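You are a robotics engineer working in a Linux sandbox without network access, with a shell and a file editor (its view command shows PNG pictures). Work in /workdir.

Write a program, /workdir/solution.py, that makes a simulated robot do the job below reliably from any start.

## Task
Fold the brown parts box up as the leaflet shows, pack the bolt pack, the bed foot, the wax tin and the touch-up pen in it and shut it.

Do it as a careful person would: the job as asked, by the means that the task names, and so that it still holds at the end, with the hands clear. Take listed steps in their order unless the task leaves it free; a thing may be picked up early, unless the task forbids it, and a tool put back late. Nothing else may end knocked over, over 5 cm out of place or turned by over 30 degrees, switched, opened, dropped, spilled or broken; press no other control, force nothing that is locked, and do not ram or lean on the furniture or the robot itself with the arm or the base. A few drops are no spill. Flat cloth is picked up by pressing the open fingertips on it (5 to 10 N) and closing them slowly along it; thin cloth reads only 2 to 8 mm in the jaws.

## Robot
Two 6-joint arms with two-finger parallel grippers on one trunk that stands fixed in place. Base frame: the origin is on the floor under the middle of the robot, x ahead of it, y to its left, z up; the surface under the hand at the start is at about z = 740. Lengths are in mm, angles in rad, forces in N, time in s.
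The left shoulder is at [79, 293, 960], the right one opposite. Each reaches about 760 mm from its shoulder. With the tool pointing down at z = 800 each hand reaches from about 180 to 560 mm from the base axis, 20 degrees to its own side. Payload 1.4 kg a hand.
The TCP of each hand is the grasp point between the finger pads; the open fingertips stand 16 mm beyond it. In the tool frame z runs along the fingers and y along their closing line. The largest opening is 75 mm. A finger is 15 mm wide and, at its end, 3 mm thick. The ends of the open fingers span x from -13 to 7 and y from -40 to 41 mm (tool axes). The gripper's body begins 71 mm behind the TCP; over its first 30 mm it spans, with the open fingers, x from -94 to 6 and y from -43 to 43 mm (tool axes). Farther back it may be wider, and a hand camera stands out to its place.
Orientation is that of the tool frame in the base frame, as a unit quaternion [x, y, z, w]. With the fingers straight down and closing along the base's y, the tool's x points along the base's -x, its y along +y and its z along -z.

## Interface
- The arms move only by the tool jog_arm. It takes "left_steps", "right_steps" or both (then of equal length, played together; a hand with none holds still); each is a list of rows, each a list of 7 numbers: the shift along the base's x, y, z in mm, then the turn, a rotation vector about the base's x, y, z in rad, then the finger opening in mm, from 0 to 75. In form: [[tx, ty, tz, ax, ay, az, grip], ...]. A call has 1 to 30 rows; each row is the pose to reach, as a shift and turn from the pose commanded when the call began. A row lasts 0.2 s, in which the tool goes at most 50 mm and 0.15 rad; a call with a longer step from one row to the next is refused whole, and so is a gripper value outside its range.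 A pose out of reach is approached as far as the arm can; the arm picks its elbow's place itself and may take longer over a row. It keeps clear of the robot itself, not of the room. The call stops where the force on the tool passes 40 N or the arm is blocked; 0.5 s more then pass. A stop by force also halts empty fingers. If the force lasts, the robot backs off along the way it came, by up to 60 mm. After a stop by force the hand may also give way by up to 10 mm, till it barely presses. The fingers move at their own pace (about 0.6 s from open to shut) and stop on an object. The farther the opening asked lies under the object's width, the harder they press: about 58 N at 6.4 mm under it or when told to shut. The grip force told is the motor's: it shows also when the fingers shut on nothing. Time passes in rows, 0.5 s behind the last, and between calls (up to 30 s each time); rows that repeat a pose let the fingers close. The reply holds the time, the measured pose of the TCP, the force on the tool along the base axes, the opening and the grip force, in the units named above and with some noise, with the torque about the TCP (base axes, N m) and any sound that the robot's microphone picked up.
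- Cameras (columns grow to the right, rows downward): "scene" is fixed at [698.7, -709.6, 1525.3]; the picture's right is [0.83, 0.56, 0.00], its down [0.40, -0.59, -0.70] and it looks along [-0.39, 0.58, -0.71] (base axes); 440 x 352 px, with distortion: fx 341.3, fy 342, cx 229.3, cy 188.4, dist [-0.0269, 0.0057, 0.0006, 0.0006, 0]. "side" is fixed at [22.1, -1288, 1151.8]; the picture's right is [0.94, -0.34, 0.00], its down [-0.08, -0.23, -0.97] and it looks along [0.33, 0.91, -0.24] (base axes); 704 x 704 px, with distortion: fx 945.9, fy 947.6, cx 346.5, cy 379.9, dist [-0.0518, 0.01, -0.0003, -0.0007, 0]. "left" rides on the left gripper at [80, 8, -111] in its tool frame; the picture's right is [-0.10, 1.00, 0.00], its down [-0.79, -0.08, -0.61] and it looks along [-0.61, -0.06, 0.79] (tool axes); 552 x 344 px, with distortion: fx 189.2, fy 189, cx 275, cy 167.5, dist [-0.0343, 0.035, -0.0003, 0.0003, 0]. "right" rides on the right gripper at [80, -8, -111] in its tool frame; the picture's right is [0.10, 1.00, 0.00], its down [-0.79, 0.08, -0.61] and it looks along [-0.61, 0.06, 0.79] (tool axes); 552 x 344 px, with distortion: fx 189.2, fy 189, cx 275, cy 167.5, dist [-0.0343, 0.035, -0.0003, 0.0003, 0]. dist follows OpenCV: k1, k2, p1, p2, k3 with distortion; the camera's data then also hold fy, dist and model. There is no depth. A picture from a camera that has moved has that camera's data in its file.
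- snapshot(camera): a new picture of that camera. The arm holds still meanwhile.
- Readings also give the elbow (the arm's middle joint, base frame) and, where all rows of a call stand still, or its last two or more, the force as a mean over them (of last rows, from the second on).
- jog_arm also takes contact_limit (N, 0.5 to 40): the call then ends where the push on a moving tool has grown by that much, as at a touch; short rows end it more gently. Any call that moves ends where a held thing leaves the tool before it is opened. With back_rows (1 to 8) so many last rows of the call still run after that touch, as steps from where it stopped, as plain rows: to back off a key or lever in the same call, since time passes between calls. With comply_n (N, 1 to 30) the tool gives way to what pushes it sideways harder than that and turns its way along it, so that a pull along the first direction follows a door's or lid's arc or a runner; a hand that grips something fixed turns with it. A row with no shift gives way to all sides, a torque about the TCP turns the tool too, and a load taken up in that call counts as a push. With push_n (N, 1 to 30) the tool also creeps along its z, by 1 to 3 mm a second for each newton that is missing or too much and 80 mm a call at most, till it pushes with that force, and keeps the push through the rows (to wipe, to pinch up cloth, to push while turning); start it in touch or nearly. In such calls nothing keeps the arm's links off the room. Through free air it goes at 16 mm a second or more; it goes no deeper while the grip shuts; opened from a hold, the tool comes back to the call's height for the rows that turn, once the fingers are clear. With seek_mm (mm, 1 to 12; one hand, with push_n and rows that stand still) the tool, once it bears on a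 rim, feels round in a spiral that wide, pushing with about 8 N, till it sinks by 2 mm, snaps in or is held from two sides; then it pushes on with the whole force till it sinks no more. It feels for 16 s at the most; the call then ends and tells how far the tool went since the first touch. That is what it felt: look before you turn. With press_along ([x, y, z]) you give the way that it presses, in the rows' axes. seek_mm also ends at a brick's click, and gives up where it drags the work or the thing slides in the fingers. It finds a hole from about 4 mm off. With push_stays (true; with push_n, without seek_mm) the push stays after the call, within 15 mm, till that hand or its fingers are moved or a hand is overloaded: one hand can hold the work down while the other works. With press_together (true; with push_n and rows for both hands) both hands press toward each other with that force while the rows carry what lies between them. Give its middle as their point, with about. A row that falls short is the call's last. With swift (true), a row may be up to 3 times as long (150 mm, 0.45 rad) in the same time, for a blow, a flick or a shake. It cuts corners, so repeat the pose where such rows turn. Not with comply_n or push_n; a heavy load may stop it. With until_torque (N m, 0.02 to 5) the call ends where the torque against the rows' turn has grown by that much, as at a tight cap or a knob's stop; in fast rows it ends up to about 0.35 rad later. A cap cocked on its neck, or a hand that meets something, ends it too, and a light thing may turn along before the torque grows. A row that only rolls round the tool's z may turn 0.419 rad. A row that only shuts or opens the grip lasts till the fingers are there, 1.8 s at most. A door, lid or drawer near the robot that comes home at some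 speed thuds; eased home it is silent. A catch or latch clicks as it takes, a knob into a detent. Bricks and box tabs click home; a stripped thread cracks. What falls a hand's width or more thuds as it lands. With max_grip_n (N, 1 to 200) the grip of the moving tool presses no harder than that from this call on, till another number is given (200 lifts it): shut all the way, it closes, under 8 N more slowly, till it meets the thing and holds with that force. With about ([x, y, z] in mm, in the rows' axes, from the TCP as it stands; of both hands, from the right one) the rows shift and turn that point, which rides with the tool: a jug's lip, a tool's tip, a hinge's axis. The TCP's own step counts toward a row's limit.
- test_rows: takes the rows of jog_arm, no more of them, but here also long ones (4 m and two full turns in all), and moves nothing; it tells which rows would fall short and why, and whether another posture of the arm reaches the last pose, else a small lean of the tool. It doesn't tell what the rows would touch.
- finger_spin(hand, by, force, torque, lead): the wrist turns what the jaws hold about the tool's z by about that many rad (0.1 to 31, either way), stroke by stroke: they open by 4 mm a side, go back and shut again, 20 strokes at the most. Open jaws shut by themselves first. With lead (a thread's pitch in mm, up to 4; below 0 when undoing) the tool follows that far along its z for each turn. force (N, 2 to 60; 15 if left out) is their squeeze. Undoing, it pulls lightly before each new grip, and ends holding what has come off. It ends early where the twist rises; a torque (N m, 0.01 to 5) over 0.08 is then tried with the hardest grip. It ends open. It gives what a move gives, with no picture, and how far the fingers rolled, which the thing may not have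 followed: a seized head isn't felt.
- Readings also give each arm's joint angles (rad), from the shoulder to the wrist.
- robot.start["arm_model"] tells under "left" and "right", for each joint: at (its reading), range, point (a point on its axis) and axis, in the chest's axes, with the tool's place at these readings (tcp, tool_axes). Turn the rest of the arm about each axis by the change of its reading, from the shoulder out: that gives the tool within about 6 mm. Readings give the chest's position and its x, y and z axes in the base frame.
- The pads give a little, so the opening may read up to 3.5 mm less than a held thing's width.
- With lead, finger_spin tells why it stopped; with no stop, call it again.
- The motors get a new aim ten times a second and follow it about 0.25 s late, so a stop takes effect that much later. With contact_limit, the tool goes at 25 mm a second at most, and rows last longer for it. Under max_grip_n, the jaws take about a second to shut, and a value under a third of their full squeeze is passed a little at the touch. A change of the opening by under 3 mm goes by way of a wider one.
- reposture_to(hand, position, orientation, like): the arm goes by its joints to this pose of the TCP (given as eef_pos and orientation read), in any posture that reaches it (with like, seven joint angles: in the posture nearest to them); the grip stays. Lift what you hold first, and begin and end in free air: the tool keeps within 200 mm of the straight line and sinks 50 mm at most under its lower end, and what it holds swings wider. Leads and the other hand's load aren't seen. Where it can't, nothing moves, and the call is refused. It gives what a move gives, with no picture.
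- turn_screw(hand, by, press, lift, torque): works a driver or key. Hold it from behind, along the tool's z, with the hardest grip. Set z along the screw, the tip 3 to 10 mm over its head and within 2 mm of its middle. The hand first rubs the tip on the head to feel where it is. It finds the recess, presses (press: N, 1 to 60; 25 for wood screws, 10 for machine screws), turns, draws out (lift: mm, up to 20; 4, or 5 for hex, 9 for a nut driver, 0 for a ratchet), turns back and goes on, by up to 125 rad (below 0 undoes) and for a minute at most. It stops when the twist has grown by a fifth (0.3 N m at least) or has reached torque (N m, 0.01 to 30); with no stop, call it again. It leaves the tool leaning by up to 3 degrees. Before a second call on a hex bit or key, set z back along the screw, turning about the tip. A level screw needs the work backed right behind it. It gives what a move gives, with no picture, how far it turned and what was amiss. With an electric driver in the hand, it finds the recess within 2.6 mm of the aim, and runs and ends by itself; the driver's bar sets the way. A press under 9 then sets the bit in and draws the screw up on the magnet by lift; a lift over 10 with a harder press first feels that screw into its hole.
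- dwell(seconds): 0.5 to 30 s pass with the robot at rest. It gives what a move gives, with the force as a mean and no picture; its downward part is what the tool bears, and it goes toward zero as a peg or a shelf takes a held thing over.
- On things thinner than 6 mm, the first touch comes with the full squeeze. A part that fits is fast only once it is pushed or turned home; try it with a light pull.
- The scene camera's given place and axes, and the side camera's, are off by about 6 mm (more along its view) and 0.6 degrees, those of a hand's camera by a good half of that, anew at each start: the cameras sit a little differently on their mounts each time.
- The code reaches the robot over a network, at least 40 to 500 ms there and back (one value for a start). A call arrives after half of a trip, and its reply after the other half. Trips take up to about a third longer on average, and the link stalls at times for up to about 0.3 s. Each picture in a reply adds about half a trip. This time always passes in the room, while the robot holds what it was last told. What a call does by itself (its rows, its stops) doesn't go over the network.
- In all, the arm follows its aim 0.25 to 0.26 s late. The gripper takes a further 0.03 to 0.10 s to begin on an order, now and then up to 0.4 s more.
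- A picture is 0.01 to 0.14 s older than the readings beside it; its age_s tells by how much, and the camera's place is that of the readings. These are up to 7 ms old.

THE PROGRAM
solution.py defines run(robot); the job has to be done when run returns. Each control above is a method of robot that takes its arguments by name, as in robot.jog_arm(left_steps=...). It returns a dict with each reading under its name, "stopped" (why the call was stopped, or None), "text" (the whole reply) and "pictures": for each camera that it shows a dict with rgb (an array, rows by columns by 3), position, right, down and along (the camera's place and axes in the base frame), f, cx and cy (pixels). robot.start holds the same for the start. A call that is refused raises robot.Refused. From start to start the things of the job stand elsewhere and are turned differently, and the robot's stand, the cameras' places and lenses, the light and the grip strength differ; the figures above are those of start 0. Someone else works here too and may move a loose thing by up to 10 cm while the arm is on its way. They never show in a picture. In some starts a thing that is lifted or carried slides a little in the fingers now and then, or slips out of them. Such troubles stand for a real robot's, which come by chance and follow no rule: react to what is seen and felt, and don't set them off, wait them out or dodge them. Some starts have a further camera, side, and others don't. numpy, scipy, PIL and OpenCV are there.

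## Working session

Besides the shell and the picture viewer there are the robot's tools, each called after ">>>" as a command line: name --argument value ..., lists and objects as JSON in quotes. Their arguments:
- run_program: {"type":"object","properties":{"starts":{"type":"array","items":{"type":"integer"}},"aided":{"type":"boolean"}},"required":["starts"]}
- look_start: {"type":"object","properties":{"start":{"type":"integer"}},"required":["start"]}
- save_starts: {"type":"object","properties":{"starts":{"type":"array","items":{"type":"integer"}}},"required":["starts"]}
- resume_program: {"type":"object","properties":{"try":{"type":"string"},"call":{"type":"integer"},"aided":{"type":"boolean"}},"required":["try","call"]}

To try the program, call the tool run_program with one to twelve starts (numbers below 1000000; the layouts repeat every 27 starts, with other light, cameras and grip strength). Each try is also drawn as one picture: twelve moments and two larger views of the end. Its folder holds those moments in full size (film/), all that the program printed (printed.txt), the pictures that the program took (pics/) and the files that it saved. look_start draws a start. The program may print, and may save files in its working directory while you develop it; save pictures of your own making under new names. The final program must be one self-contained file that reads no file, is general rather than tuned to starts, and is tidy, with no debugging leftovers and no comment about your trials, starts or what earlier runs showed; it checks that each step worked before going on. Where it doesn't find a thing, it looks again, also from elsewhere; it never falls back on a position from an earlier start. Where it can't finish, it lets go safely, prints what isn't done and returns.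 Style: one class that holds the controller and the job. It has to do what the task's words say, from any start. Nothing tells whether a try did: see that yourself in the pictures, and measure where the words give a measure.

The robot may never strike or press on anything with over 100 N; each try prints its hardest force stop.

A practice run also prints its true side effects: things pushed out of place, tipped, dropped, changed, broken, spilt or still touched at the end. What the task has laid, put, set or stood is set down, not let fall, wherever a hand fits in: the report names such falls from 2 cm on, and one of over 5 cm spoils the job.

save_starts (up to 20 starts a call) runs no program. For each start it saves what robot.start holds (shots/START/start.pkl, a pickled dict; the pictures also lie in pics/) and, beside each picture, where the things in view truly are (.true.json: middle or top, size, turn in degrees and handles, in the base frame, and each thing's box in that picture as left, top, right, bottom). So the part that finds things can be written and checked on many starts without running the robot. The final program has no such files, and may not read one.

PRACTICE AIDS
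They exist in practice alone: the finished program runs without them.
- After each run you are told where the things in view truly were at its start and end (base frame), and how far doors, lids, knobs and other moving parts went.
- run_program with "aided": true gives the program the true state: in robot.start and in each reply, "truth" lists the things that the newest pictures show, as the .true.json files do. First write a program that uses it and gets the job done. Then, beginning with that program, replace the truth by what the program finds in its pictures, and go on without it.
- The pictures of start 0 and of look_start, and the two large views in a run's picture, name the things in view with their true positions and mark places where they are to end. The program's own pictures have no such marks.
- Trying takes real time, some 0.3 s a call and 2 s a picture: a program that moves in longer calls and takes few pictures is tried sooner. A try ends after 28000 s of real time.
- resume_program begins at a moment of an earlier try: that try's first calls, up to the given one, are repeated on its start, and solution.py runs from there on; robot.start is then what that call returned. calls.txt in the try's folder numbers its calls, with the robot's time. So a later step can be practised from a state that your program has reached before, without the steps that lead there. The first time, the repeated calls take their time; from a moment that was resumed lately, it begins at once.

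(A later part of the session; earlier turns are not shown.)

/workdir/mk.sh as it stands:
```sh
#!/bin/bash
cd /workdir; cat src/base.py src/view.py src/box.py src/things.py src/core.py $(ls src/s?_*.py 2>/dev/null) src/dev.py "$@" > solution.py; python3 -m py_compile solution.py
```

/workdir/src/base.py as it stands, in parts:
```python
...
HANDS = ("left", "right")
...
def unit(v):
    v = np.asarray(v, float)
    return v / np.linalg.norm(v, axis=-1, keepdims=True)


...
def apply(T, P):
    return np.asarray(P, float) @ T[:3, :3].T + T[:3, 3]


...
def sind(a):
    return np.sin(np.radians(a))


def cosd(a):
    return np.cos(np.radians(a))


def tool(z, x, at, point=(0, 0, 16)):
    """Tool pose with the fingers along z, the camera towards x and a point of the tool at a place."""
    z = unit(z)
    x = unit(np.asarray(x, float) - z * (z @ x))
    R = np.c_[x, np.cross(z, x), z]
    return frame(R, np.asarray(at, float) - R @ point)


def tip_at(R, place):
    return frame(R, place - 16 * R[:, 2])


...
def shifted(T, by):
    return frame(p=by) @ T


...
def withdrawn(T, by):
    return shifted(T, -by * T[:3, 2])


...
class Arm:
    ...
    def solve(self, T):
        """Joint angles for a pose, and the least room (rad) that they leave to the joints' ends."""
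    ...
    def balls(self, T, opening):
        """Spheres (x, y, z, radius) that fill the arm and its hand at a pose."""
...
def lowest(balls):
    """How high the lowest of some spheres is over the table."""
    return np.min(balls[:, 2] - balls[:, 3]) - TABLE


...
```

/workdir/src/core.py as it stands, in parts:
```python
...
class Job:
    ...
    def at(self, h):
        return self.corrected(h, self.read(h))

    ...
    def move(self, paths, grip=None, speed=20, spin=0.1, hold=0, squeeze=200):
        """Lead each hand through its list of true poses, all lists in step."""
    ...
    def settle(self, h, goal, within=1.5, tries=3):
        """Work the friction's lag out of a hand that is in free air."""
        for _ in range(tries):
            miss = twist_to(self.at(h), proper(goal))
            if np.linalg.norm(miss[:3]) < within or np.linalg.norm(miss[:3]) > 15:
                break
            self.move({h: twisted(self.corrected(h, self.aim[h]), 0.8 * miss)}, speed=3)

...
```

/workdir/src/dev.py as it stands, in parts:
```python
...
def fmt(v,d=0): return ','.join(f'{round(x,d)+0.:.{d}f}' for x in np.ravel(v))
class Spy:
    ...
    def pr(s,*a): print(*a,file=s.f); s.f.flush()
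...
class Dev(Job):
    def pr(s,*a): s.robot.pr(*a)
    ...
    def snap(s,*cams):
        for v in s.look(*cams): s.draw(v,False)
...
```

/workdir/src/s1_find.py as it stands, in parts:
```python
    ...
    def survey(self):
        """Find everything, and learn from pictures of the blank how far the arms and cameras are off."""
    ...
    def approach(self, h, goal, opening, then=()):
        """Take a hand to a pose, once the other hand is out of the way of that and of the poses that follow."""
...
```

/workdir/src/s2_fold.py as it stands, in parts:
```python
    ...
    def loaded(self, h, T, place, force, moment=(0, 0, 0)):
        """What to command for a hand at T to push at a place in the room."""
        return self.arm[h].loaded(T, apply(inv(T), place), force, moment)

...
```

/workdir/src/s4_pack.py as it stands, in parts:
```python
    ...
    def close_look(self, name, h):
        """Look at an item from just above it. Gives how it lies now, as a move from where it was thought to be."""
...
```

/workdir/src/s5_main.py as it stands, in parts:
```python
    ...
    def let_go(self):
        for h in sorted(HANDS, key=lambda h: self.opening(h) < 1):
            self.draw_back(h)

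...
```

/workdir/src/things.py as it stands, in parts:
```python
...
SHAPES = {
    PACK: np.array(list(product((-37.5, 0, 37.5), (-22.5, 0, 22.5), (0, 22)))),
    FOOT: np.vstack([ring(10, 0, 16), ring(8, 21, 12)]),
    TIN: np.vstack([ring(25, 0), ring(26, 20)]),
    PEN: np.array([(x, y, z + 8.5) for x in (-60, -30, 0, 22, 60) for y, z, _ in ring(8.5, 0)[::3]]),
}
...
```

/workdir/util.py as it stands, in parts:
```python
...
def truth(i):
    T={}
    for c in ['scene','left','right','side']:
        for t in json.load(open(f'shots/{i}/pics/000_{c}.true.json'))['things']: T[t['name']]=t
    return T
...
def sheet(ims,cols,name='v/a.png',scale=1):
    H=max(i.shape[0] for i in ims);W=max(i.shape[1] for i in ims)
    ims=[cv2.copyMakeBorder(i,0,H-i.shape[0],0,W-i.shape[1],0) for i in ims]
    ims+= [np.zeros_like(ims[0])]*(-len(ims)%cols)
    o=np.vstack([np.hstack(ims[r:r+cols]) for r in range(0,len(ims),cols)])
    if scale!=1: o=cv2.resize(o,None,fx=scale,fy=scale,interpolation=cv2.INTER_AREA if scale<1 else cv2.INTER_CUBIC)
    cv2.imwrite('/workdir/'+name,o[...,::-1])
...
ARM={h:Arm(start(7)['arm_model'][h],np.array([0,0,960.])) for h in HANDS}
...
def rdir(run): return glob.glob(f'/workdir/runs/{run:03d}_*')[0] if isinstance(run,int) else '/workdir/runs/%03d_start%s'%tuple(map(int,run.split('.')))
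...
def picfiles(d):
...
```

```bash
cd /workdir && sed -n '/== packing the bolt/,$p' runs/078_start116/log.txt | head -12 | cut -c1-200; sed -n '/== packing the wax/,$p' runs/078_start131/log.txt | head -12 | cut -c1-200; grep -h -A3 '^draw' runs/078_start{109,115,118}/log.txt | cut -c1-160; head -3 runs/078_start112/log.txt | cut -c1-250; ls runs/078_start116/ov_0{69,70}* runs/078_start131/ov_07{4,5}* | sed 's/.*ov_//' | tr '\n' ' '
```

```text
== packing the bolt pack #0 M678 t=1117 real=1086 cpu=65
686 obs 0.89 box 415,-19,3 mv 0,2,0 err 4,-1,0,-1 top=88(78) inner=92(101) be-=97(90)
item bolt pack 776,-345 err 0,-6,0 z751
draw bolt pack (48, -220.0, 14.0) 697
close bolt pack -2,-12,1 err 2,5,1 z751
703 drawn r tip 90,-327,-2 g 0.0/37 | dB 3,-1,0,-1 back=39 be+=85 flap=90 s+=89 w+=89 w-=90
item bolt pack 762,-346 err -13,-11,4 z762
draw bolt pack (52, -213.0, 14.0) 684
packing the bolt pack: the bolt pack is no longer where it was
716 obs 0.82 box 416,-20,3 mv 1,0,0 err 3,-1,0,-1 top=88(78) be-=97(90)
== packing the bolt pack #1 M712 t=1200 real=1229 cpu=114
720 obs 0.83 box 416,-20,3 mv 0,0,0 err 2,0,0,-1 top=88(78) be-=96(90)
== packing the wax tin #0 M730 t=1298 real=1270 cpu=88
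738 obs 0.84 box 396,-11,5 mv 0,1,0 err 0,0,0,0 top=88(82)
item wax tin 776,393 err 2,10,-34 z750
draw wax tin (48, -218.0, -29.0) 702
close wax tin 10,5,0 err -8,5,-34 z750
755 drawn l tip 179,362,6 g 0.1/41 | dB 0,0,0,0 back=39 inner=97 top=82 w+=88 w-=85
item wax tin 775,405 err -22,-8,29 z766
draw wax tin (46, -218.0, -33.0) 703
packing the wax tin: the wax tin is no longer where it was
772 obs 0.84 box 396,-11,5 mv 0,0,0 err 0,0,0,0 top=88(82)
== packing the wax tin #1 M767 t=1357 real=1318 cpu=91
776 obs 0.84 box 396,-11,5 mv 0,0,0 err 0,0,0,0 top=88(82)
draw bed foot (54, -199.0, -26.0) 671
close bed foot 1,-6,0 err -4,-2,-3 z751
747 drawn r tip 134,-239,22 g 0.4/37 | dB 1,-2,0,0 back=39 flap=88 inner=98 lid=3 w+=87 w-=91
item bed foot 552,-246 err 1,1,0 z751
--
draw bolt pack (46, -219.0, 20.0) 705
close bolt pack 4,0,0 err -9,-1,1 z751
702 drawn r tip 109,-334,1 g 0.0/40 | dB -1,-2,-1,0 back=40 flap=86 w+=88 w-=86
item bolt pack 783,-363 err -5,-1,1 z751
draw bolt pack (46, -219.0, 20.0) 706
close bolt pack 2,2,0 err -6,-3,1 z751
714 drawn r tip 108,-332,2 g 0.1/40 | dB 0,-2,0,0 
item bolt pack 784,-363 err -4,-1,1 z751
draw bolt pack (44, -219.0, 20.0) 707
close bolt pack 4,1,0 err -9,-2,1 z751
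  !! 726 ['stopped in row 18 (right hand): the force on the tool passed its limit at 40 N (the readings are from after the stop); the command']
packing the bolt pack: a hand met something
--
draw bolt pack (44, -219.0, 19.0) 712
close bolt pack 2,-1,0 err -9,-1,1 z751
756 drawn r tip 116,-333,1 g 0.0/38 | dB 0,-2,0,0 
item bolt pack 783,-363 err -4,0,1 z751
draw bolt pack (46, -219.0, 20.0) 706
close bolt pack 4,2,0 err -8,-3,1 z751
768 drawn r tip 130,-332,23 g 0.0/40 | dB 0,-2,0,0 
item bolt pack 577,-343 err -4,-1,0 z751
--
draw wax tin (54, -3.0, -50.0) 497
close wax tin 1,1,0 err -2,-2,-38 z750
873 drawn l tip 112,485,22 g 0.0/40 | dB 0,-3,-1,0 
item wax tin 525,482 err -2,-1,26 z750
--
draw bed foot (48, -214.0, 52.0) 700
close bed foot 4,0,9 err 0,-2,1 z751
727 drawn r tip 111,-409,22 g 0.2/44 | dB 5,-5,0,0 back=39 flap=88 inner=96 lid=6 top=83 w+=88 w-=90
item bed foot 558,-421 err 8,2,7 z751
edge 293.0 wall 623.0 leaflet 756,50 ['405,-90', '405,-90', '395,-15', '400,-175', '385,-25'] [('bolt pack', 'err -3,-3,-0 z751'), ('bed foot', 'err -4,-7,-5 z751'), ('wax tin', 'err -1,-1,-13 z750'), ('touch-up pen', 'err -2,-1,1 z749')]
== putting the bolt pack aside #0 M26 t=58 real=77 cpu=13
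item bolt pack 364,-351 err -3,-3,-1 z751
0703.jpg 0755.jpg ls: cannot access 'runs/078_start116/ov_069*': No such file or directory
ls: cannot access 'runs/078_start131/ov_074*': No such file or directory
```

```bash
cd /workdir && sed -n 60,200p src/things.py; sed -n 1,75p src/s2_fold.py
```

```text
def ring(radius, height, corner=0):
    """Points round a circle, or round a square with rounded corners."""
    ways = np.array([(cosd(a), sind(a)) for a in np.arange(7.5, 360, 15)])
    return np.c_[radius * ways + corner * np.sign(ways), np.full(len(ways), height)]


PACK, FOOT, TIN, PEN = "bolt pack", "bed foot", "wax tin", "touch-up pen"
SHAPES = {
    PACK: np.array(list(product((-37.5, 0, 37.5), (-22.5, 0, 22.5), (0, 22)))),
    FOOT: np.vstack([ring(10, 0, 16), ring(8, 21, 12)]),
    TIN: np.vstack([ring(25, 0), ring(26, 20)]),
    PEN: np.array([(x, y, z + 8.5) for x in (-60, -30, 0, 22, 60) for y, z, _ in ring(8.5, 0)[::3]]),
}
SYMMETRY = {PEN: 180, PACK: 180, FOOT: 90, TIN: 30}
LAYOUT = {PACK: (48, 0, 90), FOOT: (-46, -33, 0), TIN: (-46, 36, 0), PEN: (3, 0, 90)}
BREADTH = {PEN: 17, PACK: 45, FOOT: 52, TIN: 52}


def item_balls(name, T):
    points = SHAPES[name][::1 if name == PACK else 3]
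    return np.c_[apply(T, points), np.full(len(points), 4)]


def item_colour(view, name):
    """Which pixels have the colour of an item; of the pen, that of its barrel."""
    red, green, blue = np.moveaxis(view.log - view.white, 2, 0)
    red, blue = red - green, blue - green
    if name == PACK:
        return blue - red > 0.35
    if name == TIN:
        return (red < -0.1) & (red + blue < -0.3)
    return red > 0.5


def foot_sightings(view, level):
    """Each pose at which a light felt pad shows on a dark brown block, with a weight for how well it was seen."""
    def mean(T, points, image):
        return np.mean(seen_at(view, image, apply(T, [points]))[0][0], 0)

    def outline(T):
        hull = cv2.convexHull(np.float32(view.project(apply(T, SHAPES[FOOT]))))[:, 0]
        rim = np.linspace(hull, np.roll(hull, 1, 0), 7) - hull.mean(0)
        inside, outside = (view.sample(view.traits[..., 1], hull.mean(0) + scale * rim) for scale in (0.91, 1.09))
        return np.average(np.minimum(outside - inside, 0.4).mean(0), weights=np.linalg.norm(rim[0] - rim[-1], axis=1) + 0.01)
    grid = table_grid(2.5, level + 22 - TABLE)[60:, 40:-40]
    felt = view.log @ np.float32([0, 1.6, -0.6])
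    plan, seen = seen_at(view, felt, grid)
    radius = 2.5 * np.hypot(*np.mgrid[-8:9, -8:9])
    contrast = (cv2.erode(plan * seen, np.uint8(radius < 6))
                - cv2.dilate(cv2.erode(plan, np.uint8(radius < 3)), np.uint8(abs(radius - 18) < 1.2)))
    for spot in grid[(contrast > 0.17) & (contrast == cv2.dilate(contrast, np.ones((15, 15), np.uint8)))]:
        T = max((frame(p=spot + (x, y, -22)) for x, y in product(range(-4, 5), repeat=2)),
                key=lambda T: mean(T, ring(10, 22), felt) - mean(T, ring(16, 21), felt))
        T = max((T @ frame(rot(Z, turn)) for turn in range(0, 90, 3)), key=outline)
        red, green, blue = mean(T, ring(19, 21), view.log) - view.white
        if red - green > 0.1 and green < -0.4 and outline(T) > 0.08:
            in_sight = seen_at(view, view.hidden, apply(T, [SHAPES[FOOT]]))[1].mean()
            yield T, in_sight ** 4 * view.focal[0] / np.linalg.norm(spot - view.pose[:3, 3])


def sightings(view, name, level=TABLE):
    """Each pose in which an item's shape fits a patch of its colour, with a weight for how well it was seen."""
    mask = cv2.morphologyEx((item_colour(view, name) & (view.hidden == 0)).astype(np.uint8), cv2.MORPH_CLOSE,
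                            np.ones((3, 3), np.uint8))
    covered = cv2.dilate(view.hidden, np.ones((5, 5), np.uint8))
    shape, ways = SHAPES[name][SHAPES[name][:, 0] < 40], ring(1, 0)[:, :2]
    for patch in cv2.findContours(mask, cv2.RETR_EXTERNAL, cv2.CHAIN_APPROX_NONE)[0]:
        hull = cv2.convexHull(patch)[:, 0].astype(float)
        if len(patch) < 16:
            continue
        outline = view.on_level(hull, level + 10)
        middle = (outline.min(0) + outline.max(0)) / 2
        pixel = np.linalg.norm(middle - view.pose[:3, 3]) / view.focal[0]
        if not (35 < np.linalg.norm(np.ptp(outline, axis=0)) < 220 and 150 < middle[0] < 930 and abs(middle[1]) < 750):
            continue
        extremes = hull[(hull @ ways.T).argmax(0)]
        free = view.shows(extremes, 2) & (view.sample(covered, extremes[None])[0] == 0)

        def pose(x):
            return frame(rot(Z, x[2]), (x[0], x[1], level))

        def misfit(x):
            off = (view.project(apply(pose(x), shape)) @ ways.T).max(0) - (extremes * ways).sum(1) + x[3]
            return np.r_[np.where(free, off, np.minimum(off, 0)), 1.5 * x[3]]
        fit = min((least_squares(misfit, [*middle[:2], yaw, 0], max_nfev=12) for yaw in (0, 60, 120)),
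                  key=lambda fit: fit.cost)
        T = pose(fit.x)

        def light(points):
            return seen_at(view, view.log[..., 0], apply(T, [points]))[0][0]
        if name == PEN and light([(42, 0, 9)]) > light([(-80, 0, 9)]):
            T = T @ about((-19, 0, 0), Z, 180)
        error = np.sqrt(2 * fit.cost / max(free.sum(), 1)) / (0.8 + 1.6 / pixel)
        if error < 1 and free.mean() > 0.5:
            yield T, (1.2 - error) * free.mean() ** 4 / pixel


def best_sighting(views, name, level=TABLE, expected=None):
    """The pose of an item that the pictures agree on best and the weight of its best view, or None and 0."""
    seen = [sighting for view in views
            for sighting in (foot_sightings(view, level) if name == FOOT else sightings(view, name, level))]
    votes = seen + [(expected, 0.5)] * (expected is not None)
    support = [weight + sum(w ** 0.5 for U, w in votes if np.linalg.norm(U[:3, 3] - T[:3, 3]) < 40) for T, weight in seen]
    return seen[np.argmax(support)] if seen else (None, 0)

    # Folding a panel with one hand

    def astride(self, name, style, roll, out=0, up=0, back=0, box=None):
        """A pose with a finger to either side of a panel's crease, rolled about the crease.

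        The style holds the hand, the side of its camera, its lean along the crease and its place along it.
        The fingertips stand out and up from the crease in the rolled axes, and back from it on the parent panel.
        """
        _, camera, lean, along = style
        parent, point, way, _ = PANELS[name]
        axis = np.cross(way, Z)
        R = rot(axis, roll)
        tips = point + along * axis - back * way + R @ (out * way + (up + 7 * abs(sind(lean))) * Z)
        return self.maps(box)[parent] @ tool(R @ (axis * sind(lean) - Z * cosd(lean)), camera * axis, tips, (-1, 0, 16))

    def loaded(self, h, T, place, force, moment=(0, 0, 0)):
        """What to command for a hand at T to push at a place in the room."""
        return self.arm[h].loaded(T, apply(inv(T), place), force, moment)

    def crease(self, name, along=0):
        """A point of a panel's crease, the axis that folds it and the way in which it lies when flat."""
        parent, point, way, _ = PANELS[name]
        T = self.maps()[parent]
        return apply(T, point + along * np.cross(way, Z)), np.cross(T[:3, :3] @ way, T[:3, 2]), T[:3, :3] @ way

    def margin(self, h, T, opening, maps, force, touched=(), other=None):
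        """The least margin of an arm that stands at a pose and pushes with a force, only its fingers near the card."""
        arm = self.arm[h]
        reach = 200 * (arm.solve(T)[1] - 0.07)
        if reach < 0:
            return reach - 100
        balls, pressed = arm.balls(T, opening), arm.loaded(T, (0, 0, 16), force)
        bulk, aimed = balls[balls[:, 3] > 5], arm.balls(pressed, opening)
        margins = [reach, 200 * (arm.solve(pressed)[1] - 0.06), lowest(bulk) - 5,
                   self.clearance(bulk), stand_gap(aimed) - 4]
        if other is not None:
            margins += [gap(balls, other[0]) - 20, gap(aimed, other[1]) - 30]
        if min(margins) >= 0:
            touched = WALL if "front" in touched else touched
            margins += [panel_gap(bulk, maps[name], name).min() - 7 for name in PANELS if name not in touched]
        return min(margins)

    def workable(self, *stand):
        return self.margin(*stand) >= 0

    def stance(self, h, liked, stands, beside=(), alone=False):
        """The orientation nearest to a liked one in which a hand has room in all the stands that a task needs."""
        o = other_hand(h)
        poses = [[*beside] + [now] * (not alone) for now in (self.at(o), self.aim[o])]
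        other = [np.vstack([self.arm[o].balls(T, self.opening(o)) for T in some]) for some in poses if some] or None
        best = (-np.inf, None)
        for turn in TURNS:
            R, cost, least = rot(X, turn[0]) @ rot(Y, turn[1]) @ liked @ rot(Z, turn[2]), turn[3] / 6, 15
            if least - cost < best[0]:
                break
            for stand in stands(R):
                least = min(least, self.margin(h, *stand, other))
                if least < 0 or least - cost < best[0]:
                    break
            else:
                best = least - cost, R
        if best[1] is None:
            raise Cramped(f"the {h} hand has no room")
        self.pr('stance',h,f'{best[0]:.0f}','z',fmt(best[1][:,2],1),'cam',fmt(best[1][:,0],1))
        return best[1]

    def styles(self, name, hands=HANDS):
        """All ways to stand astride a panel, each with a cost."""
        places = PLACES.get(name, (0, -45, 45))
        liked = places[self.attempt % len(places)]
        return [(abs(style[2]) / 6 + abs(style[3] - liked) / 30, style)
                for style in product(hands, (1, -1), (0, -15, 15, -30, 30, -45, 45), places)]

    def ranked(self, name, fits, high, hands=HANDS):
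```

```bash
cd /workdir && sed -n 60,100p util.py; python3 - <<'E'
from util import *
ims=[]
for run,ns in (('78.116',(698,703,711)),('78.131',(750,755,763)),('78.115',(697,702,768))):
    F=picfiles(run)
    for n in ns:
        k=min(F,key=lambda m:abs(m-n)); im=cv2.imread(F[k])[...,::-1].copy(); cv2.putText(im,f'{run} {k}',(5,20),0,.6,(255,0,0),2); ims.append(cv2.resize(im,(552,344)))
sheet(ims,3)
E
```

```text
    f=open(rdir(run)+'/log.pkl','rb'); o={}
    while f.peek(1): l=pickle.load(f); o[l['n']]=l
    return o
def obs(f):
    d=pickle.load(open(f,'rb')); j=Dev.__new__(Dev); j.__dict__.update(d['state']); j.arm=ARM; j.robot=_R; V=[]
    for x in d['views']:
        v=View(dict(rgb=cv2.imread(picfiles(f.rsplit('/',1)[0])[x['n']])[...,::-1],right=X,down=Y,along=Z,position=X,f=1,cx=0,cy=0)); v.__dict__.update(x); v.hidden=255*np.unpackbits(x['hidden']).reshape(v.rgb.shape[:2]); V.append(v)
    return j,V,d
def trace(j,run,h,ns):
    C=calls(run)
    for n in ns:
        if C[n]['name']!='jog_arm': continue
        j.reply=C[n]['r']; T=inv(j.box)@j.at(h); b=ARM[h].balls(j.at(h),j.opening(h)); bulk=b[b[:,3]>5]; m=j.maps()
        g=min((panel_gap(bulk,m[k],k).min(),k) for k in PANELS)
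        print(n,len(C[n]['kw'][h+'_steps']),'last',fmt(C[n]['kw'][h+'_steps'][-1][:3]),fmt(np.degrees(C[n]['kw'][h+'_steps'][-1][3:6])),'tip',fmt(apply(T,(0,0,16))),'z',fmt(T[:3,2],2),'x',fmt(T[:3,0],2),'F',fmt(j.reply[h+'_wrist_force']),'gap',f'{g[0]:.0f}',g[1])

import functools,glob
@functools.cache
def picfiles(d):
    ns=[]; f=open(d+'/log.pkl','rb')
    try:
        while 1:
            c=pickle.load(f)
            if c['name']=='snapshot': ns.append(c['n'])
    except EOFError: pass
    P=sorted((int(p.split('/')[-1].split('_')[0]),p) for p in glob.glob(d+'/pics/*.png')); P=[p for n,p in P if n]
    assert len(P)==len(ns),(len(P),len(ns))
    return dict(zip(ns,P))
def view_at(run,n):
    """job (state of the last mark before n) and view of snapshot n"""
    d='runs/%03d_start%d'%tuple(map(int,run.split('.'))); C=calls(run); m=max(k for k in (int(f.split('_')[-1][:-4]) for f in glob.glob(d+'/mark_*')) if k<n)
    j=job(run,m); j.trim={}; j.reply=[C[k]['r'] for k in range(n-40,n) if k in C and C[k]['name']!='snapshot'][-1]; p=picfiles(d)[n]; cam=C[n]['kw']['camera']
    pic=json.load(open(p[:-4]+'.json')); pic['rgb']=cv2.imread(p)[...,::-1]
    class R:
        truth={}; pr=print
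        def snapshot(camera): return dict(pictures={cam:pic})
    R.n=n; j.robot=R
    return j,j.look(cam)[0]Traceback (most recent call last):
  File "<stdin>", line 4, in <module>
  File "/workdir/util.py", line 79, in picfiles
    ns=[]; f=open(d+'/log.pkl','rb')
             ~~~~^^^^^^^^^^^^^^^^^^^
FileNotFoundError: [Errno 2] No such file or directory: '78.116/log.pkl'
```

View /workdir/v/a.png

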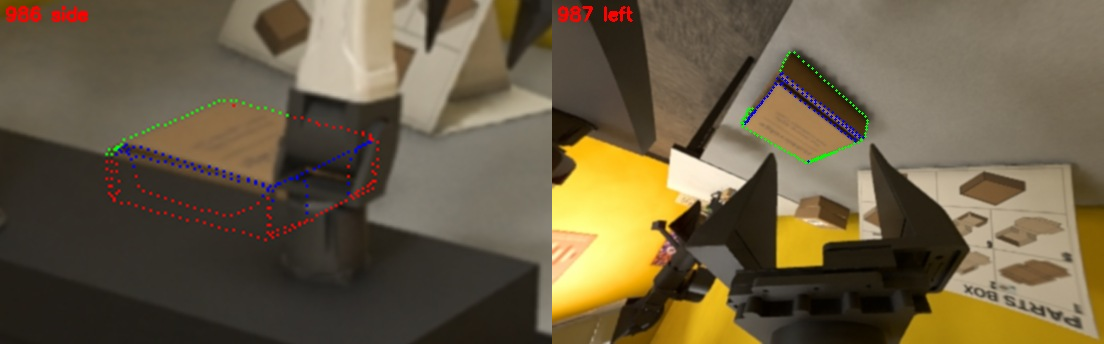

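```bash
cd /workdir && cat > raw.py <<'E'
# raw.py 78.116:698,703 78.131:750 -> v/a.png
from util import *
ims=[]
for a in sys.argv[1:]:
    run,ns=a.split(':'); F=picfiles(rdir(run))
    for n in map(int,ns.split(',')):
        k=min(F,key=lambda m:abs(m-n)); im=cv2.resize(cv2.imread(F[k])[...,::-1].copy(),(552,344)); cv2.putText(im,f'{run} {k}',(5,20),0,.6,(255,0,0),2); ims.append(im)
sheet(ims,min(3,len(ims)))
E
python3 raw.py 78.116:696,703,711 78.131:748,755,763
```

```text
(no output)
```

View /workdir/v/a.png

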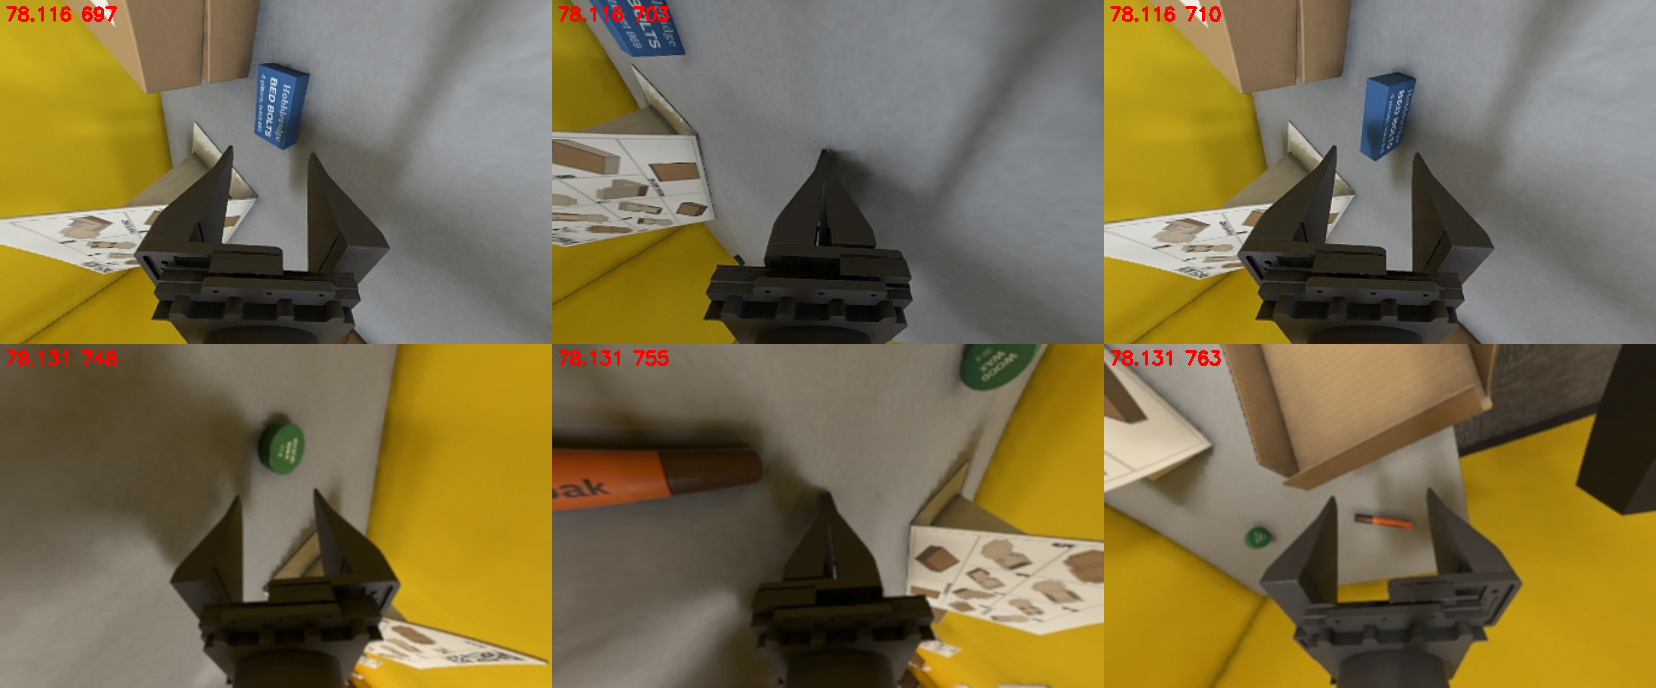

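```bash
cd /workdir && cat v/s4_fence.py | sed -n '/def draw_near/,/def blank_gap/p' | head -50; python3 - <<'E'
from util import *
a=ARM['left']; print(a.range.T, a.point)
sh=a.point[0]*(1,1,0)
for p in (10,15,20,25,30,35,40,45,50,55,60,65,70):
    o=[]
    for room in (0.07,0.02):
        rs=[r for r in range(560,800) if a.solve(tool(X*cosd(p)-Z*sind(p),Y,sh+(r,0,760)))[1]>room]
        o.append(max(rs))
    T=tool(X*cosd(p)-Z*sind(p),Y,sh+(o[0],0,760)); b=a.balls(T,0)
    print(p,o,a.solve(T)[0],'lowest bulk',lowest(b[b[:,3]>7]).round())
for i in range(27):
    T=truth(i); o=[]
    for n in SHAPES:
        if n in T:
            c=np.array(T[n]['centre']); d=abs(c[:2])-sh[:2]; r=np.linalg.norm(d)
            if r>600: o.append((n,round(r),c[:2].round().tolist(),round((T[n]['yaw']-np.sign(c[1])*np.degrees(np.arctan2(d[1],d[0]))+90)%180-90)))
    if o: print(i,o)
E
```

```text
    def draw_near(self, name):
        """Rake an item nearer. One that the fingers cannot get behind is pushed aslant with their side."""
        item, maps = self.items.pop(name), self.maps()
        h = HANDS[int(item[1, 3] < 0)]
        outward = (item[:3, 3] - self.arm[h].point[1]) * (1, 1, 0)

        def stroke(side, turn, pitch, length):
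            heading, opening = rot(Z, turn) @ unit(outward), 0 if side else BREADTH[name] / 2
            front = side * np.cross(Z, heading) if side else -heading
            T = tool(heading * cosd(pitch) - Z * sind(pitch), front, item[:3, 3] + 8 * heading + 8 * Z)
            low = [ball[:3] @ front + ball[3] for ball in self.arm[h].balls(T, opening) if ball[2] < TABLE + 26]
            back = max(low) - np.min(apply(item, SHAPES[name]) @ front) + 6
            return shifted(T, -back * front), length * unit(front - 0.27 * heading), opening

        def cost(option):
            return max(np.linalg.norm(outward + stroke(*option)[1]), 450) + 20 * abs(option[0]) + (option[3] - option[2]) / 20

        def has_room(option):
            T, way, opening = stroke(*option)
            swept = np.vstack([item_balls(name, shifted(item, s * way)) for s in (0.4, 0.7, 1)])
            stands = [shifted(T, by - 8 * unit(outward)) for by in (0, way / 2, way, 45 * Z, way + 45 * Z)]
            return (all(self.workable(h, stand, opening, maps, 0 * Z) for stand in stands)
                    and self.clearance(swept) > 10 and all(panel_gap(swept, maps[n], n).min() > 20 for n in PANELS))
        rakes = product([0], (0, 20, -20, 40, -40), (70, 62, 54, 47), (160, 120, 85, 55))
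        pushes = ((side, side * turn, pitch, length)
                  for side, turn, pitch, length in product((1, -1), range(0, 76, 5), (36, 28), (100, 70, 45)))
        option = next(filter(has_room, sorted([*rakes, *pushes], key=cost)), None)
        self.items[name] = item
        if option is None:
            raise Failed(f"the {name} is out of reach")
        T, way, opening = stroke(*option)
        self.pr('draw',name,option,fmt(np.linalg.norm(outward)))
        self.approach(h, shifted(T, 45 * Z - 15 * unit(outward)), 60, [shifted(T, way)])
        self.close_look(name, h)
        item = self.items[name]
        T, way, opening = stroke(*option)
        self.move({h: shifted(T, 35 * Z)}, {h: opening}, speed=6, hold=2)
        self.settle(h, shifted(T, 35 * Z), 3, 2)
        self.move({h: shifted(self.corrected(h, self.aim[h]), -42 * Z)}, speed=5)
        self.dbg('drawing',h)
        self.move({h: shifted(T, way - 4 * Z)}, speed=6)
        self.dbg('drawn',h)
        self.items[name] = shifted(item, way - 10 * unit(way))
        self.move({h: [shifted(T, way - 14 * unit(way) + up * Z) for up in (4, 50)]}, speed=10)

    def blank_gap(self, name, T):
[[-2.58 -1.54  0.03 -1.54  0.03 -2.06]
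 [ 3.02  2.06  3.05  1.54  3.11  2.06]] [[  60.    300.    919.1 ]
 [  79.97  299.94  960.  ]
 [  80.04  299.96 1224.03]
 [ 325.01  300.02 1284.08]
 [ 399.01  299.98 1283.98]
 [ 434.31  300.04 1283.98]]
10 [755, 760] [ 0.08  1.71  0.59 -0.55  1.65 -1.56] lowest bulk -11.0
15 [757, 762] [ 0.08  1.67  0.58 -0.42  1.64 -1.55] lowest bulk -2.0
20 [755, 761] [ 0.08  1.62  0.59 -0.29  1.64 -1.55] lowest bulk 6.0
25 [751, 756] [ 0.07  1.58  0.58 -0.16  1.64 -1.54] lowest bulk 15.0
30 [744, 749] [ 0.07  1.55  0.58 -0.03  1.64 -1.53] lowest bulk 23.0
35 [734, 739] [ 0.07  1.51  0.59  0.09  1.63 -1.53] lowest bulk 31.0
40 [722, 727] [ 0.08  1.47  0.58  0.21  1.63 -1.52] lowest bulk 37.0
45 [708, 713] [ 0.08  1.44  0.58  0.34  1.62 -1.52] lowest bulk 41.0
50 [692, 697] [ 0.08  1.41  0.57  0.46  1.62 -1.51] lowest bulk 45.0
55 [674, 679] [ 0.08  1.39  0.58  0.57  1.61 -1.51] lowest bulk 48.0
60 [655, 660] [ 0.08  1.37  0.57  0.68  1.61 -1.5 ] lowest bulk 51.0
65 [634, 639] [ 0.08  1.34  0.59  0.78  1.6  -1.5 ] lowest bulk 54.0
70 [613, 618] [ 0.08  1.32  0.58  0.89  1.6  -1.5 ] lowest bulk 57.0
1 [('bed foot', 688, [743.0, -221.0], 62)]
4 [('wax tin', 633, [659.0, 95.0], -67)]
7 [('bolt pack', 720, [777.0, -364.0], -7)]
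8 [('bolt pack', 718, [776.0, -351.0], -73), ('wax tin', 652, [696.0, 442.0], -3)]
9 [('bolt pack', 618, [678.0, -277.0], 41)]
10 [('bed foot', 723, [763.0, -470.0], -29)]
11 [('bolt pack', 655, [715.0, -306.0], -47)]
18 [('bolt pack', 607, [665.0, -348.0], 80)]
23 [('wax tin', 725, [778.0, 403.0], 51)]
25 [('bolt pack', 619, [634.0, -533.0], -47)]
26 [('bolt pack', 606, [659.0, -207.0], -1)]
```

```bash
cd /workdir && cat > x.py <<'E'
def main(j):
    j.survey()
    def rad(n): return np.linalg.norm(abs(j.items[n][:2,3])-(60,300))
    name=max((n for n in j.items if rad(n)<700),key=rad); j.pr(name,rad(name))
    h=HANDS[int(j.items[name][1,3]<0)]
    def true(): return np.array(j.robot.truth[name]['centre'])
    first=True
    for pitch,roll,N in ((35,24,4),(35,0,4),(35,-25,4),(35,-45,4),(28,24,4),(41,24,4),(41,0,4),(41,-25,4),(41,24,2),(48,0,2),(48,0,4)):
        item=j.items[name]; outward=unit((item[:3,3]-j.arm[h].point[0])*(1,1,0)); spot=(SHAPES[name][:,2].max())*Z+5*outward
        side=1 if h=='left' else -1
        z=outward*cosd(pitch)-Z*sind(pitch); down=-Z*cosd(pitch)-outward*sind(pitch)
        R=tool(z,side*np.cross(Z,outward)*cosd(roll)+down*sind(roll),spot)[:3,:3]
        try:
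            G=withdrawn(tip_at(R,item[:3,3]+spot),50)
            j.approach(h,G,60) if first else j.move({h:G},{h:60})
            first=False
            j.close_look(name,h); a=true()
            T=tip_at(R,j.items[name][:3,3]+spot); way=-24*outward
            j.move({h: withdrawn(T, 40)}, {h: 0}, hold=2)
            j.move({h: shifted(T, 14 * Z)}, speed=8)
            j.settle(h, shifted(T, 14 * Z), 3, 2)
            j.move({h:j.arm[h].loaded(T,(0,0,16),-N*Z)},speed=7); A=j.at(h)
            j.move({h:[j.arm[h].loaded(shifted(T, s * way), (0, 0, 16), -N * Z + .4*N * unit(way)) for s in (.5,1)]},speed=7); B=j.at(h)
            j.snap(h); b=true(); tip=lambda M:apply(M,(0,0,16))
            j.pr('TRIAL',pitch,roll,N,'land',fmt([(tip(A)-tip(T))@outward,(tip(A)-tip(T))[2]]),'pitch',fmt(np.degrees(np.arcsin([-A[2,2],-B[2,2]]))),'roll',fmt(np.degrees(np.arcsin(-B[2,0]/cosd(pitch)))),'tip moved',fmt((tip(B)-tip(A))@outward),'item',fmt([(b-a)@outward,b[2]]))
            j.items[name]=shifted(j.items[name],(b-a)*(1,1,0))
            j.move({h:[shifted(j.at(h),20*Z),withdrawn(shifted(j.at(h),25*Z),30)]},{h:[0,60]},speed=12)
        except Failed as e: j.pr('TRIAL',pitch,roll,N,e); j.let_go()
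E
./mk.sh x.py
```

```text
(no output)
```

>>> run_program --starts '[1,8,11]' --aided true

```text
start 1: the program ran to its end; ended at 263 s after 127 calls; force stops 0; side effects: none; picture: runs/079_start1/film.png
truly, at the start (base frame, mm): brown parts box middle [531.0, -17.0, 741.0], turned 28.0 degrees; bolt pack middle [497.0, -391.0, 751.0], turned -147.0 degrees; brown parts box inside top [531.0, -15.0, 743.0], turned 28.0 degrees; bed foot middle [743.0, -221.0, 751.0], turned -111.0 degrees; wax tin middle [528.0, 456.0, 750.0], turned 70.0 degrees; touch-up pen middle [390.0, 360.0, 749.0], turned 94.0 degrees; brown parts box left lid wing middle [323.0, 148.0, 741.0], turned to 0.0 degrees (shut 90.0, open 0.0); brown parts box left back ear middle [371.0, 36.0, 741.0], turned to 0.0 degrees (shut 90.0, open 0.0); brown parts box lid middle [420.0, 195.0, 741.0], turned to 0.0 degrees (shut 90.0, open 0.0); brown parts box back wall middle [474.0, 91.0, 741.0], turned to -0.0 degrees (shut 90.0, open 0.0); brown parts box lid flap middle [367.0, 294.0, 741.0], turned to 0.0 degrees (shut 90.0, open 0.0); brown parts box left side middle [428.0, -72.0, 741.0], turned to 0.0 degrees (shut 90.0, open 0.0); brown parts box right lid wing middle [513.0, 248.0, 741.0], turned to 0.0 degrees (shut 90.0, open 0.0); brown parts box right back ear middle [578.0, 145.0, 741.0], turned to 0.0 degrees (shut 90.0, open 0.0); brown parts box right side middle [635.0, 38.0, 741.0], turned to 0.0 degrees (shut 90.0, open 0.0); brown parts box left front ear middle [485.0, -180.0, 741.0], turned to -0.0 degrees (shut 90.0, open 0.0)
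truly, at the end (base frame, mm): brown parts box middle [531.0, -17.0, 741.0], turned 28.0 degrees; bolt pack middle [497.0, -391.0, 751.0], turned -147.0 degrees; brown parts box inside top [531.0, -15.0, 743.0], turned 28.0 degrees; bed foot middle [749.0, -222.0, 751.0], turned -112.0 degrees; wax tin middle [528.0, 456.0, 750.0], turned 70.0 degrees; touch-up pen middle [390.0, 360.0, 749.0], turned 94.0 degrees; brown parts box inner wall middle [615.0, -176.0, 741.0], turned to 0.0 degrees (shut 90.0, open 0.0); brown parts box wall top middle [602.0, -151.0, 741.0], turned to -0.0 degrees (shut 90.0, open 0.0); brown parts box front wall middle [588.0, -125.0, 741.0], turned to -0.0 degrees (shut 90.0, open 0.0); brown parts box right front ear middle [692.0, -71.0, 741.0], turned to -0.0 degrees (shut 90.0, open 0.0); brown parts box left front ear middle [485.0, -180.0, 741.0], turned to -0.0 degrees (shut 90.0, open 0.0); brown parts box lid flap middle [367.0, 294.0, 741.0], turned to 0.0 degrees (shut 90.0, open 0.0); brown parts box lid middle [420.0, 195.0, 741.0], turned to 0.0 degrees (shut 90.0, open 0.0); brown parts box left lid wing middle [323.0, 148.0, 741.0], turned to 0.0 degrees (shut 90.0, open 0.0); brown parts box right side middle [635.0, 38.0, 741.0], turned to 0.0 degrees (shut 90.0, open 0.0); brown parts box right lid wing middle [513.0, 248.0, 741.0], turned to 0.0 degrees (shut 90.0, open 0.0)
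truly, parts that move: brown parts box left lid wing turns from 90 (shut) to 0 (open) degrees: 0 at the start, 0 to 0 on the way, 0 at the end; brown parts box left back ear turns from 90 (shut) to 0 (open) degrees: 0 at the start, 0 to 0 on the way, 0 at the end; brown parts box lid turns from 90 (shut) to 0 (open) degrees: 0 at the start, 0 to 0 on the way, 0 at the end; brown parts box back wall turns from 90 (shut) to 0 (open) degrees: -0 at the start, -0 to -0 on the way, -0 at the end; brown parts box lid flap turns from 90 (shut) to 0 (open) degrees: 0 at the start, 0 to 0 on the way, 0 at the end; brown parts box left side turns from 90 (shut) to 0 (open) degrees: 0 at the start, 0 to 0 on the way, 0 at the end; brown parts box right lid wing turns from 90 (shut) to 0 (open) degrees: 0 at the start, 0 to 0 on the way, 0 at the end; brown parts box right back ear turns from 90 (shut) to 0 (open) degrees: 0 at the start, 0 to 0 on the way, 0 at the end

start 8: the program ran to its end; ended at 153 s after 84 calls; force stops 0; side effects: none; picture: runs/079_start8/film.png
truly, at the start (base frame, mm): brown parts box middle [503.0, -5.0, 741.0], turned 27.0 degrees; bolt pack middle [776.0, -351.0, 751.0], turned 103.0 degrees; brown parts box inside top [503.0, -4.0, 743.0], turned 27.0 degrees; bed foot middle [409.0, -373.0, 751.0], turned 28.0 degrees; wax tin middle [696.0, 442.0, 750.0], turned -170.0 degrees; touch-up pen middle [588.0, 345.0, 749.0], turned 97.0 degrees; brown parts box lid middle [395.0, 208.0, 741.0], turned to -0.0 degrees (shut 90.0, open 0.0); brown parts box left lid wing middle [298.0, 163.0, 741.0], turned to 0.0 degrees (shut 90.0, open 0.0); brown parts box back wall middle [448.0, 104.0, 741.0], turned to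 -0.0 degrees (shut 90.0, open 0.0); brown parts box left back ear middle [344.0, 50.0, 741.0], turned to 0.0 degrees (shut 90.0, open 0.0); brown parts box lid flap middle [344.0, 308.0, 741.0], turned to 0.0 degrees (shut 90.0, open 0.0); brown parts box right lid wing middle [489.0, 260.0, 741.0], turned to 0.0 degrees (shut 90.0, open 0.0); brown parts box right back ear middle [553.0, 156.0, 741.0], turned to 0.0 degrees (shut 90.0, open 0.0); brown parts box left side middle [399.0, -58.0, 741.0], turned to 0.0 degrees (shut 90.0, open 0.0); brown parts box left front ear middle [455.0, -168.0, 741.0], turned to -0.0 degrees (shut 90.0, open 0.0); brown parts box right side middle [608.0, 48.0, 741.0], turned to 0.0 degrees (shut 90.0, open 0.0)
truly, at the end (base frame, mm): brown parts box middle [503.0, -5.0, 741.0], turned 27.0 degrees; bolt pack middle [776.0, -351.0, 751.0], turned 103.0 degrees; brown parts box inside top [503.0, -4.0, 743.0], turned 27.0 degrees; bed foot middle [409.0, -373.0, 751.0], turned 28.0 degrees; wax tin middle [664.0, 424.0, 766.0], turned 133.0 degrees; touch-up pen middle [568.0, 339.0, 749.0], turned 98.0 degrees; brown parts box right lid wing middle [489.0, 260.0, 741.0], turned to 0.0 degrees (shut 90.0, open 0.0); brown parts box left front ear middle [455.0, -168.0, 741.0], turned to -0.0 degrees (shut 90.0, open 0.0); brown parts box right back ear middle [553.0, 156.0, 741.0], turned to 0.0 degrees (shut 90.0, open 0.0); brown parts box left side middle [399.0, -58.0, 741.0], turned to 0.0 degrees (shut 90.0, open 0.0); brown parts box lid flap middle [344.0, 308.0, 741.0], turned to 0.0 degrees (shut 90.0, open 0.0); brown parts box lid middle [395.0, 208.0, 741.0], turned to -0.0 degrees (shut 90.0, open 0.0); brown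 parts box wall top middle [572.0, -140.0, 741.0], turned to -0.0 degrees (shut 90.0, open 0.0); brown parts box front wall middle [559.0, -114.0, 741.0], turned to -0.0 degrees (shut 90.0, open 0.0); brown parts box inner wall middle [585.0, -165.0, 741.0], turned to -0.0 degrees (shut 90.0, open 0.0); brown parts box back wall middle [448.0, 104.0, 741.0], turned to -0.0 degrees (shut 90.0, open 0.0)
truly, parts that move: brown parts box lid turns from 90 (shut) to 0 (open) degrees: -0 at the start, -0 to -0 on the way, -0 at the end; brown parts box left lid wing turns from 90 (shut) to 0 (open) degrees: 0 at the start, 0 to 0 on the way, 0 at the end; brown parts box back wall turns from 90 (shut) to 0 (open) degrees: -0 at the start, -0 to -0 on the way, -0 at the end; brown parts box left back ear turns from 90 (shut) to 0 (open) degrees: 0 at the start, 0 to 0 on the way, 0 at the end; brown parts box lid flap turns from 90 (shut) to 0 (open) degrees: 0 at the start, 0 to 0 on the way, 0 at the end; brown parts box right lid wing turns from 90 (shut) to 0 (open) degrees: 0 at the start, 0 to 0 on the way, 0 at the end; brown parts box right back ear turns from 90 (shut) to 0 (open) degrees: 0 at the start, 0 to 0 on the way, 0 at the end; brown parts box left side turns from 90 (shut) to 0 (open) degrees: 0 at the start, 0 to 0 on the way, 0 at the end

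start 11: the program ran to its end; ended at 212 s after 121 calls; force stops 0; side effects: none; picture: runs/079_start11/film.png
truly, at the start (base frame, mm): brown parts box middle [492.0, 16.0, 741.0], turned 32.0 degrees; bolt pack middle [715.0, -306.0, 751.0], turned 132.0 degrees; brown parts box inside top [491.0, 17.0, 743.0], turned 32.0 degrees; bed foot middle [450.0, -399.0, 751.0], turned 98.0 degrees; wax tin middle [457.0, 510.0, 750.0], turned -85.0 degrees; touch-up pen middle [476.0, 415.0, 749.0], turned 58.0 degrees; brown parts box left lid wing middle [273.0, 166.0, 741.0], turned to 0.0 degrees (shut 90.0, open 0.0); brown parts box left back ear middle [328.0, 58.0, 741.0], turned to 0.0 degrees (shut 90.0, open 0.0); brown parts box lid middle [366.0, 219.0, 741.0], turned to 0.0 degrees (shut 90.0, open 0.0); brown parts box back wall middle [428.0, 120.0, 741.0], turned to -0.0 degrees (shut 90.0, open 0.0); brown parts box lid flap middle [307.0, 315.0, 741.0], turned to 0.0 degrees (shut 90.0, open 0.0); brown parts box left side middle [392.0, -46.0, 741.0], turned to 0.0 degrees (shut 90.0, open 0.0); brown parts box right lid wing middle [456.0, 279.0, 741.0], turned to 0.0 degrees (shut 90.0, open 0.0); brown parts box right back ear middle [527.0, 181.0, 741.0], turned to 0.0 degrees (shut 90.0, open 0.0); brown parts box right side middle [592.0, 77.0, 741.0], turned to 0.0 degrees (shut 90.0, open 0.0); brown parts box left front ear middle [457.0, -150.0, 741.0], turned to -0.0 degrees (shut 90.0, open 0.0)
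truly, at the end (base frame, mm): brown parts box middle [492.0, 16.0, 741.0], turned 32.0 degrees; bolt pack middle [672.0, -309.0, 751.0], turned 132.0 degrees; brown parts box inside top [491.0, 17.0, 743.0], turned 32.0 degrees; bed foot middle [450.0, -399.0, 751.0], turned 98.0 degrees; wax tin middle [457.0, 510.0, 750.0], turned -85.0 degrees; touch-up pen middle [476.0, 415.0, 749.0], turned 58.0 degrees; brown parts box inner wall middle [586.0, -137.0, 741.0], turned to 0.0 degrees (shut 90.0, open 0.0); brown parts box lid middle [366.0, 219.0, 741.0], turned to 0.0 degrees (shut 90.0, open 0.0); brown parts box wall top middle [571.0, -113.0, 741.0], turned to -0.0 degrees (shut 90.0, open 0.0); brown parts box lid flap middle [307.0, 315.0, 741.0], turned to 0.0 degrees (shut 90.0, open 0.0); brown parts box right lid wing middle [456.0, 279.0, 741.0], turned to 0.0 degrees (shut 90.0, open 0.0); brown parts box front wall middle [556.0, -88.0, 741.0], turned to -0.0 degrees (shut 90.0, open 0.0); brown parts box left lid wing middle [273.0, 166.0, 741.0], turned to 0.0 degrees (shut 90.0, open 0.0); brown parts box left front ear middle [457.0, -150.0, 741.0], turned to -0.0 degrees (shut 90.0, open 0.0); brown parts box back wall middle [428.0, 120.0, 741.0], turned to -0.0 degrees (shut 90.0, open 0.0); brown parts box right back ear middle [527.0, 181.0, 741.0], turned to 0.0 degrees (shut 90.0, open 0.0)
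truly, parts that move: brown parts box left lid wing turns from 90 (shut) to 0 (open) degrees: 0 at the start, 0 to 0 on the way, 0 at the end; brown parts box left back ear turns from 90 (shut) to 0 (open) degrees: 0 at the start, 0 to 0 on the way, 0 at the end; brown parts box lid turns from 90 (shut) to 0 (open) degrees: 0 at the start, 0 to 0 on the way, 0 at the end; brown parts box back wall turns from 90 (shut) to 0 (open) degrees: -0 at the start, -0 to -0 on the way, -0 at the end; brown parts box lid flap turns from 90 (shut) to 0 (open) degrees: 0 at the start, 0 to 0 on the way, 0 at the end; brown parts box left side turns from 90 (shut) to 0 (open) degrees: 0 at the start, 0 to 0 on the way, 0 at the end; brown parts box right lid wing turns from 90 (shut) to 0 (open) degrees: 0 at the start, 0 to 0 on the way, 0 at the end; brown parts box right back ear turns from 90 (shut) to 0 (open) degrees: 0 at the start, 0 to 0 on the way, 0 at the end
```

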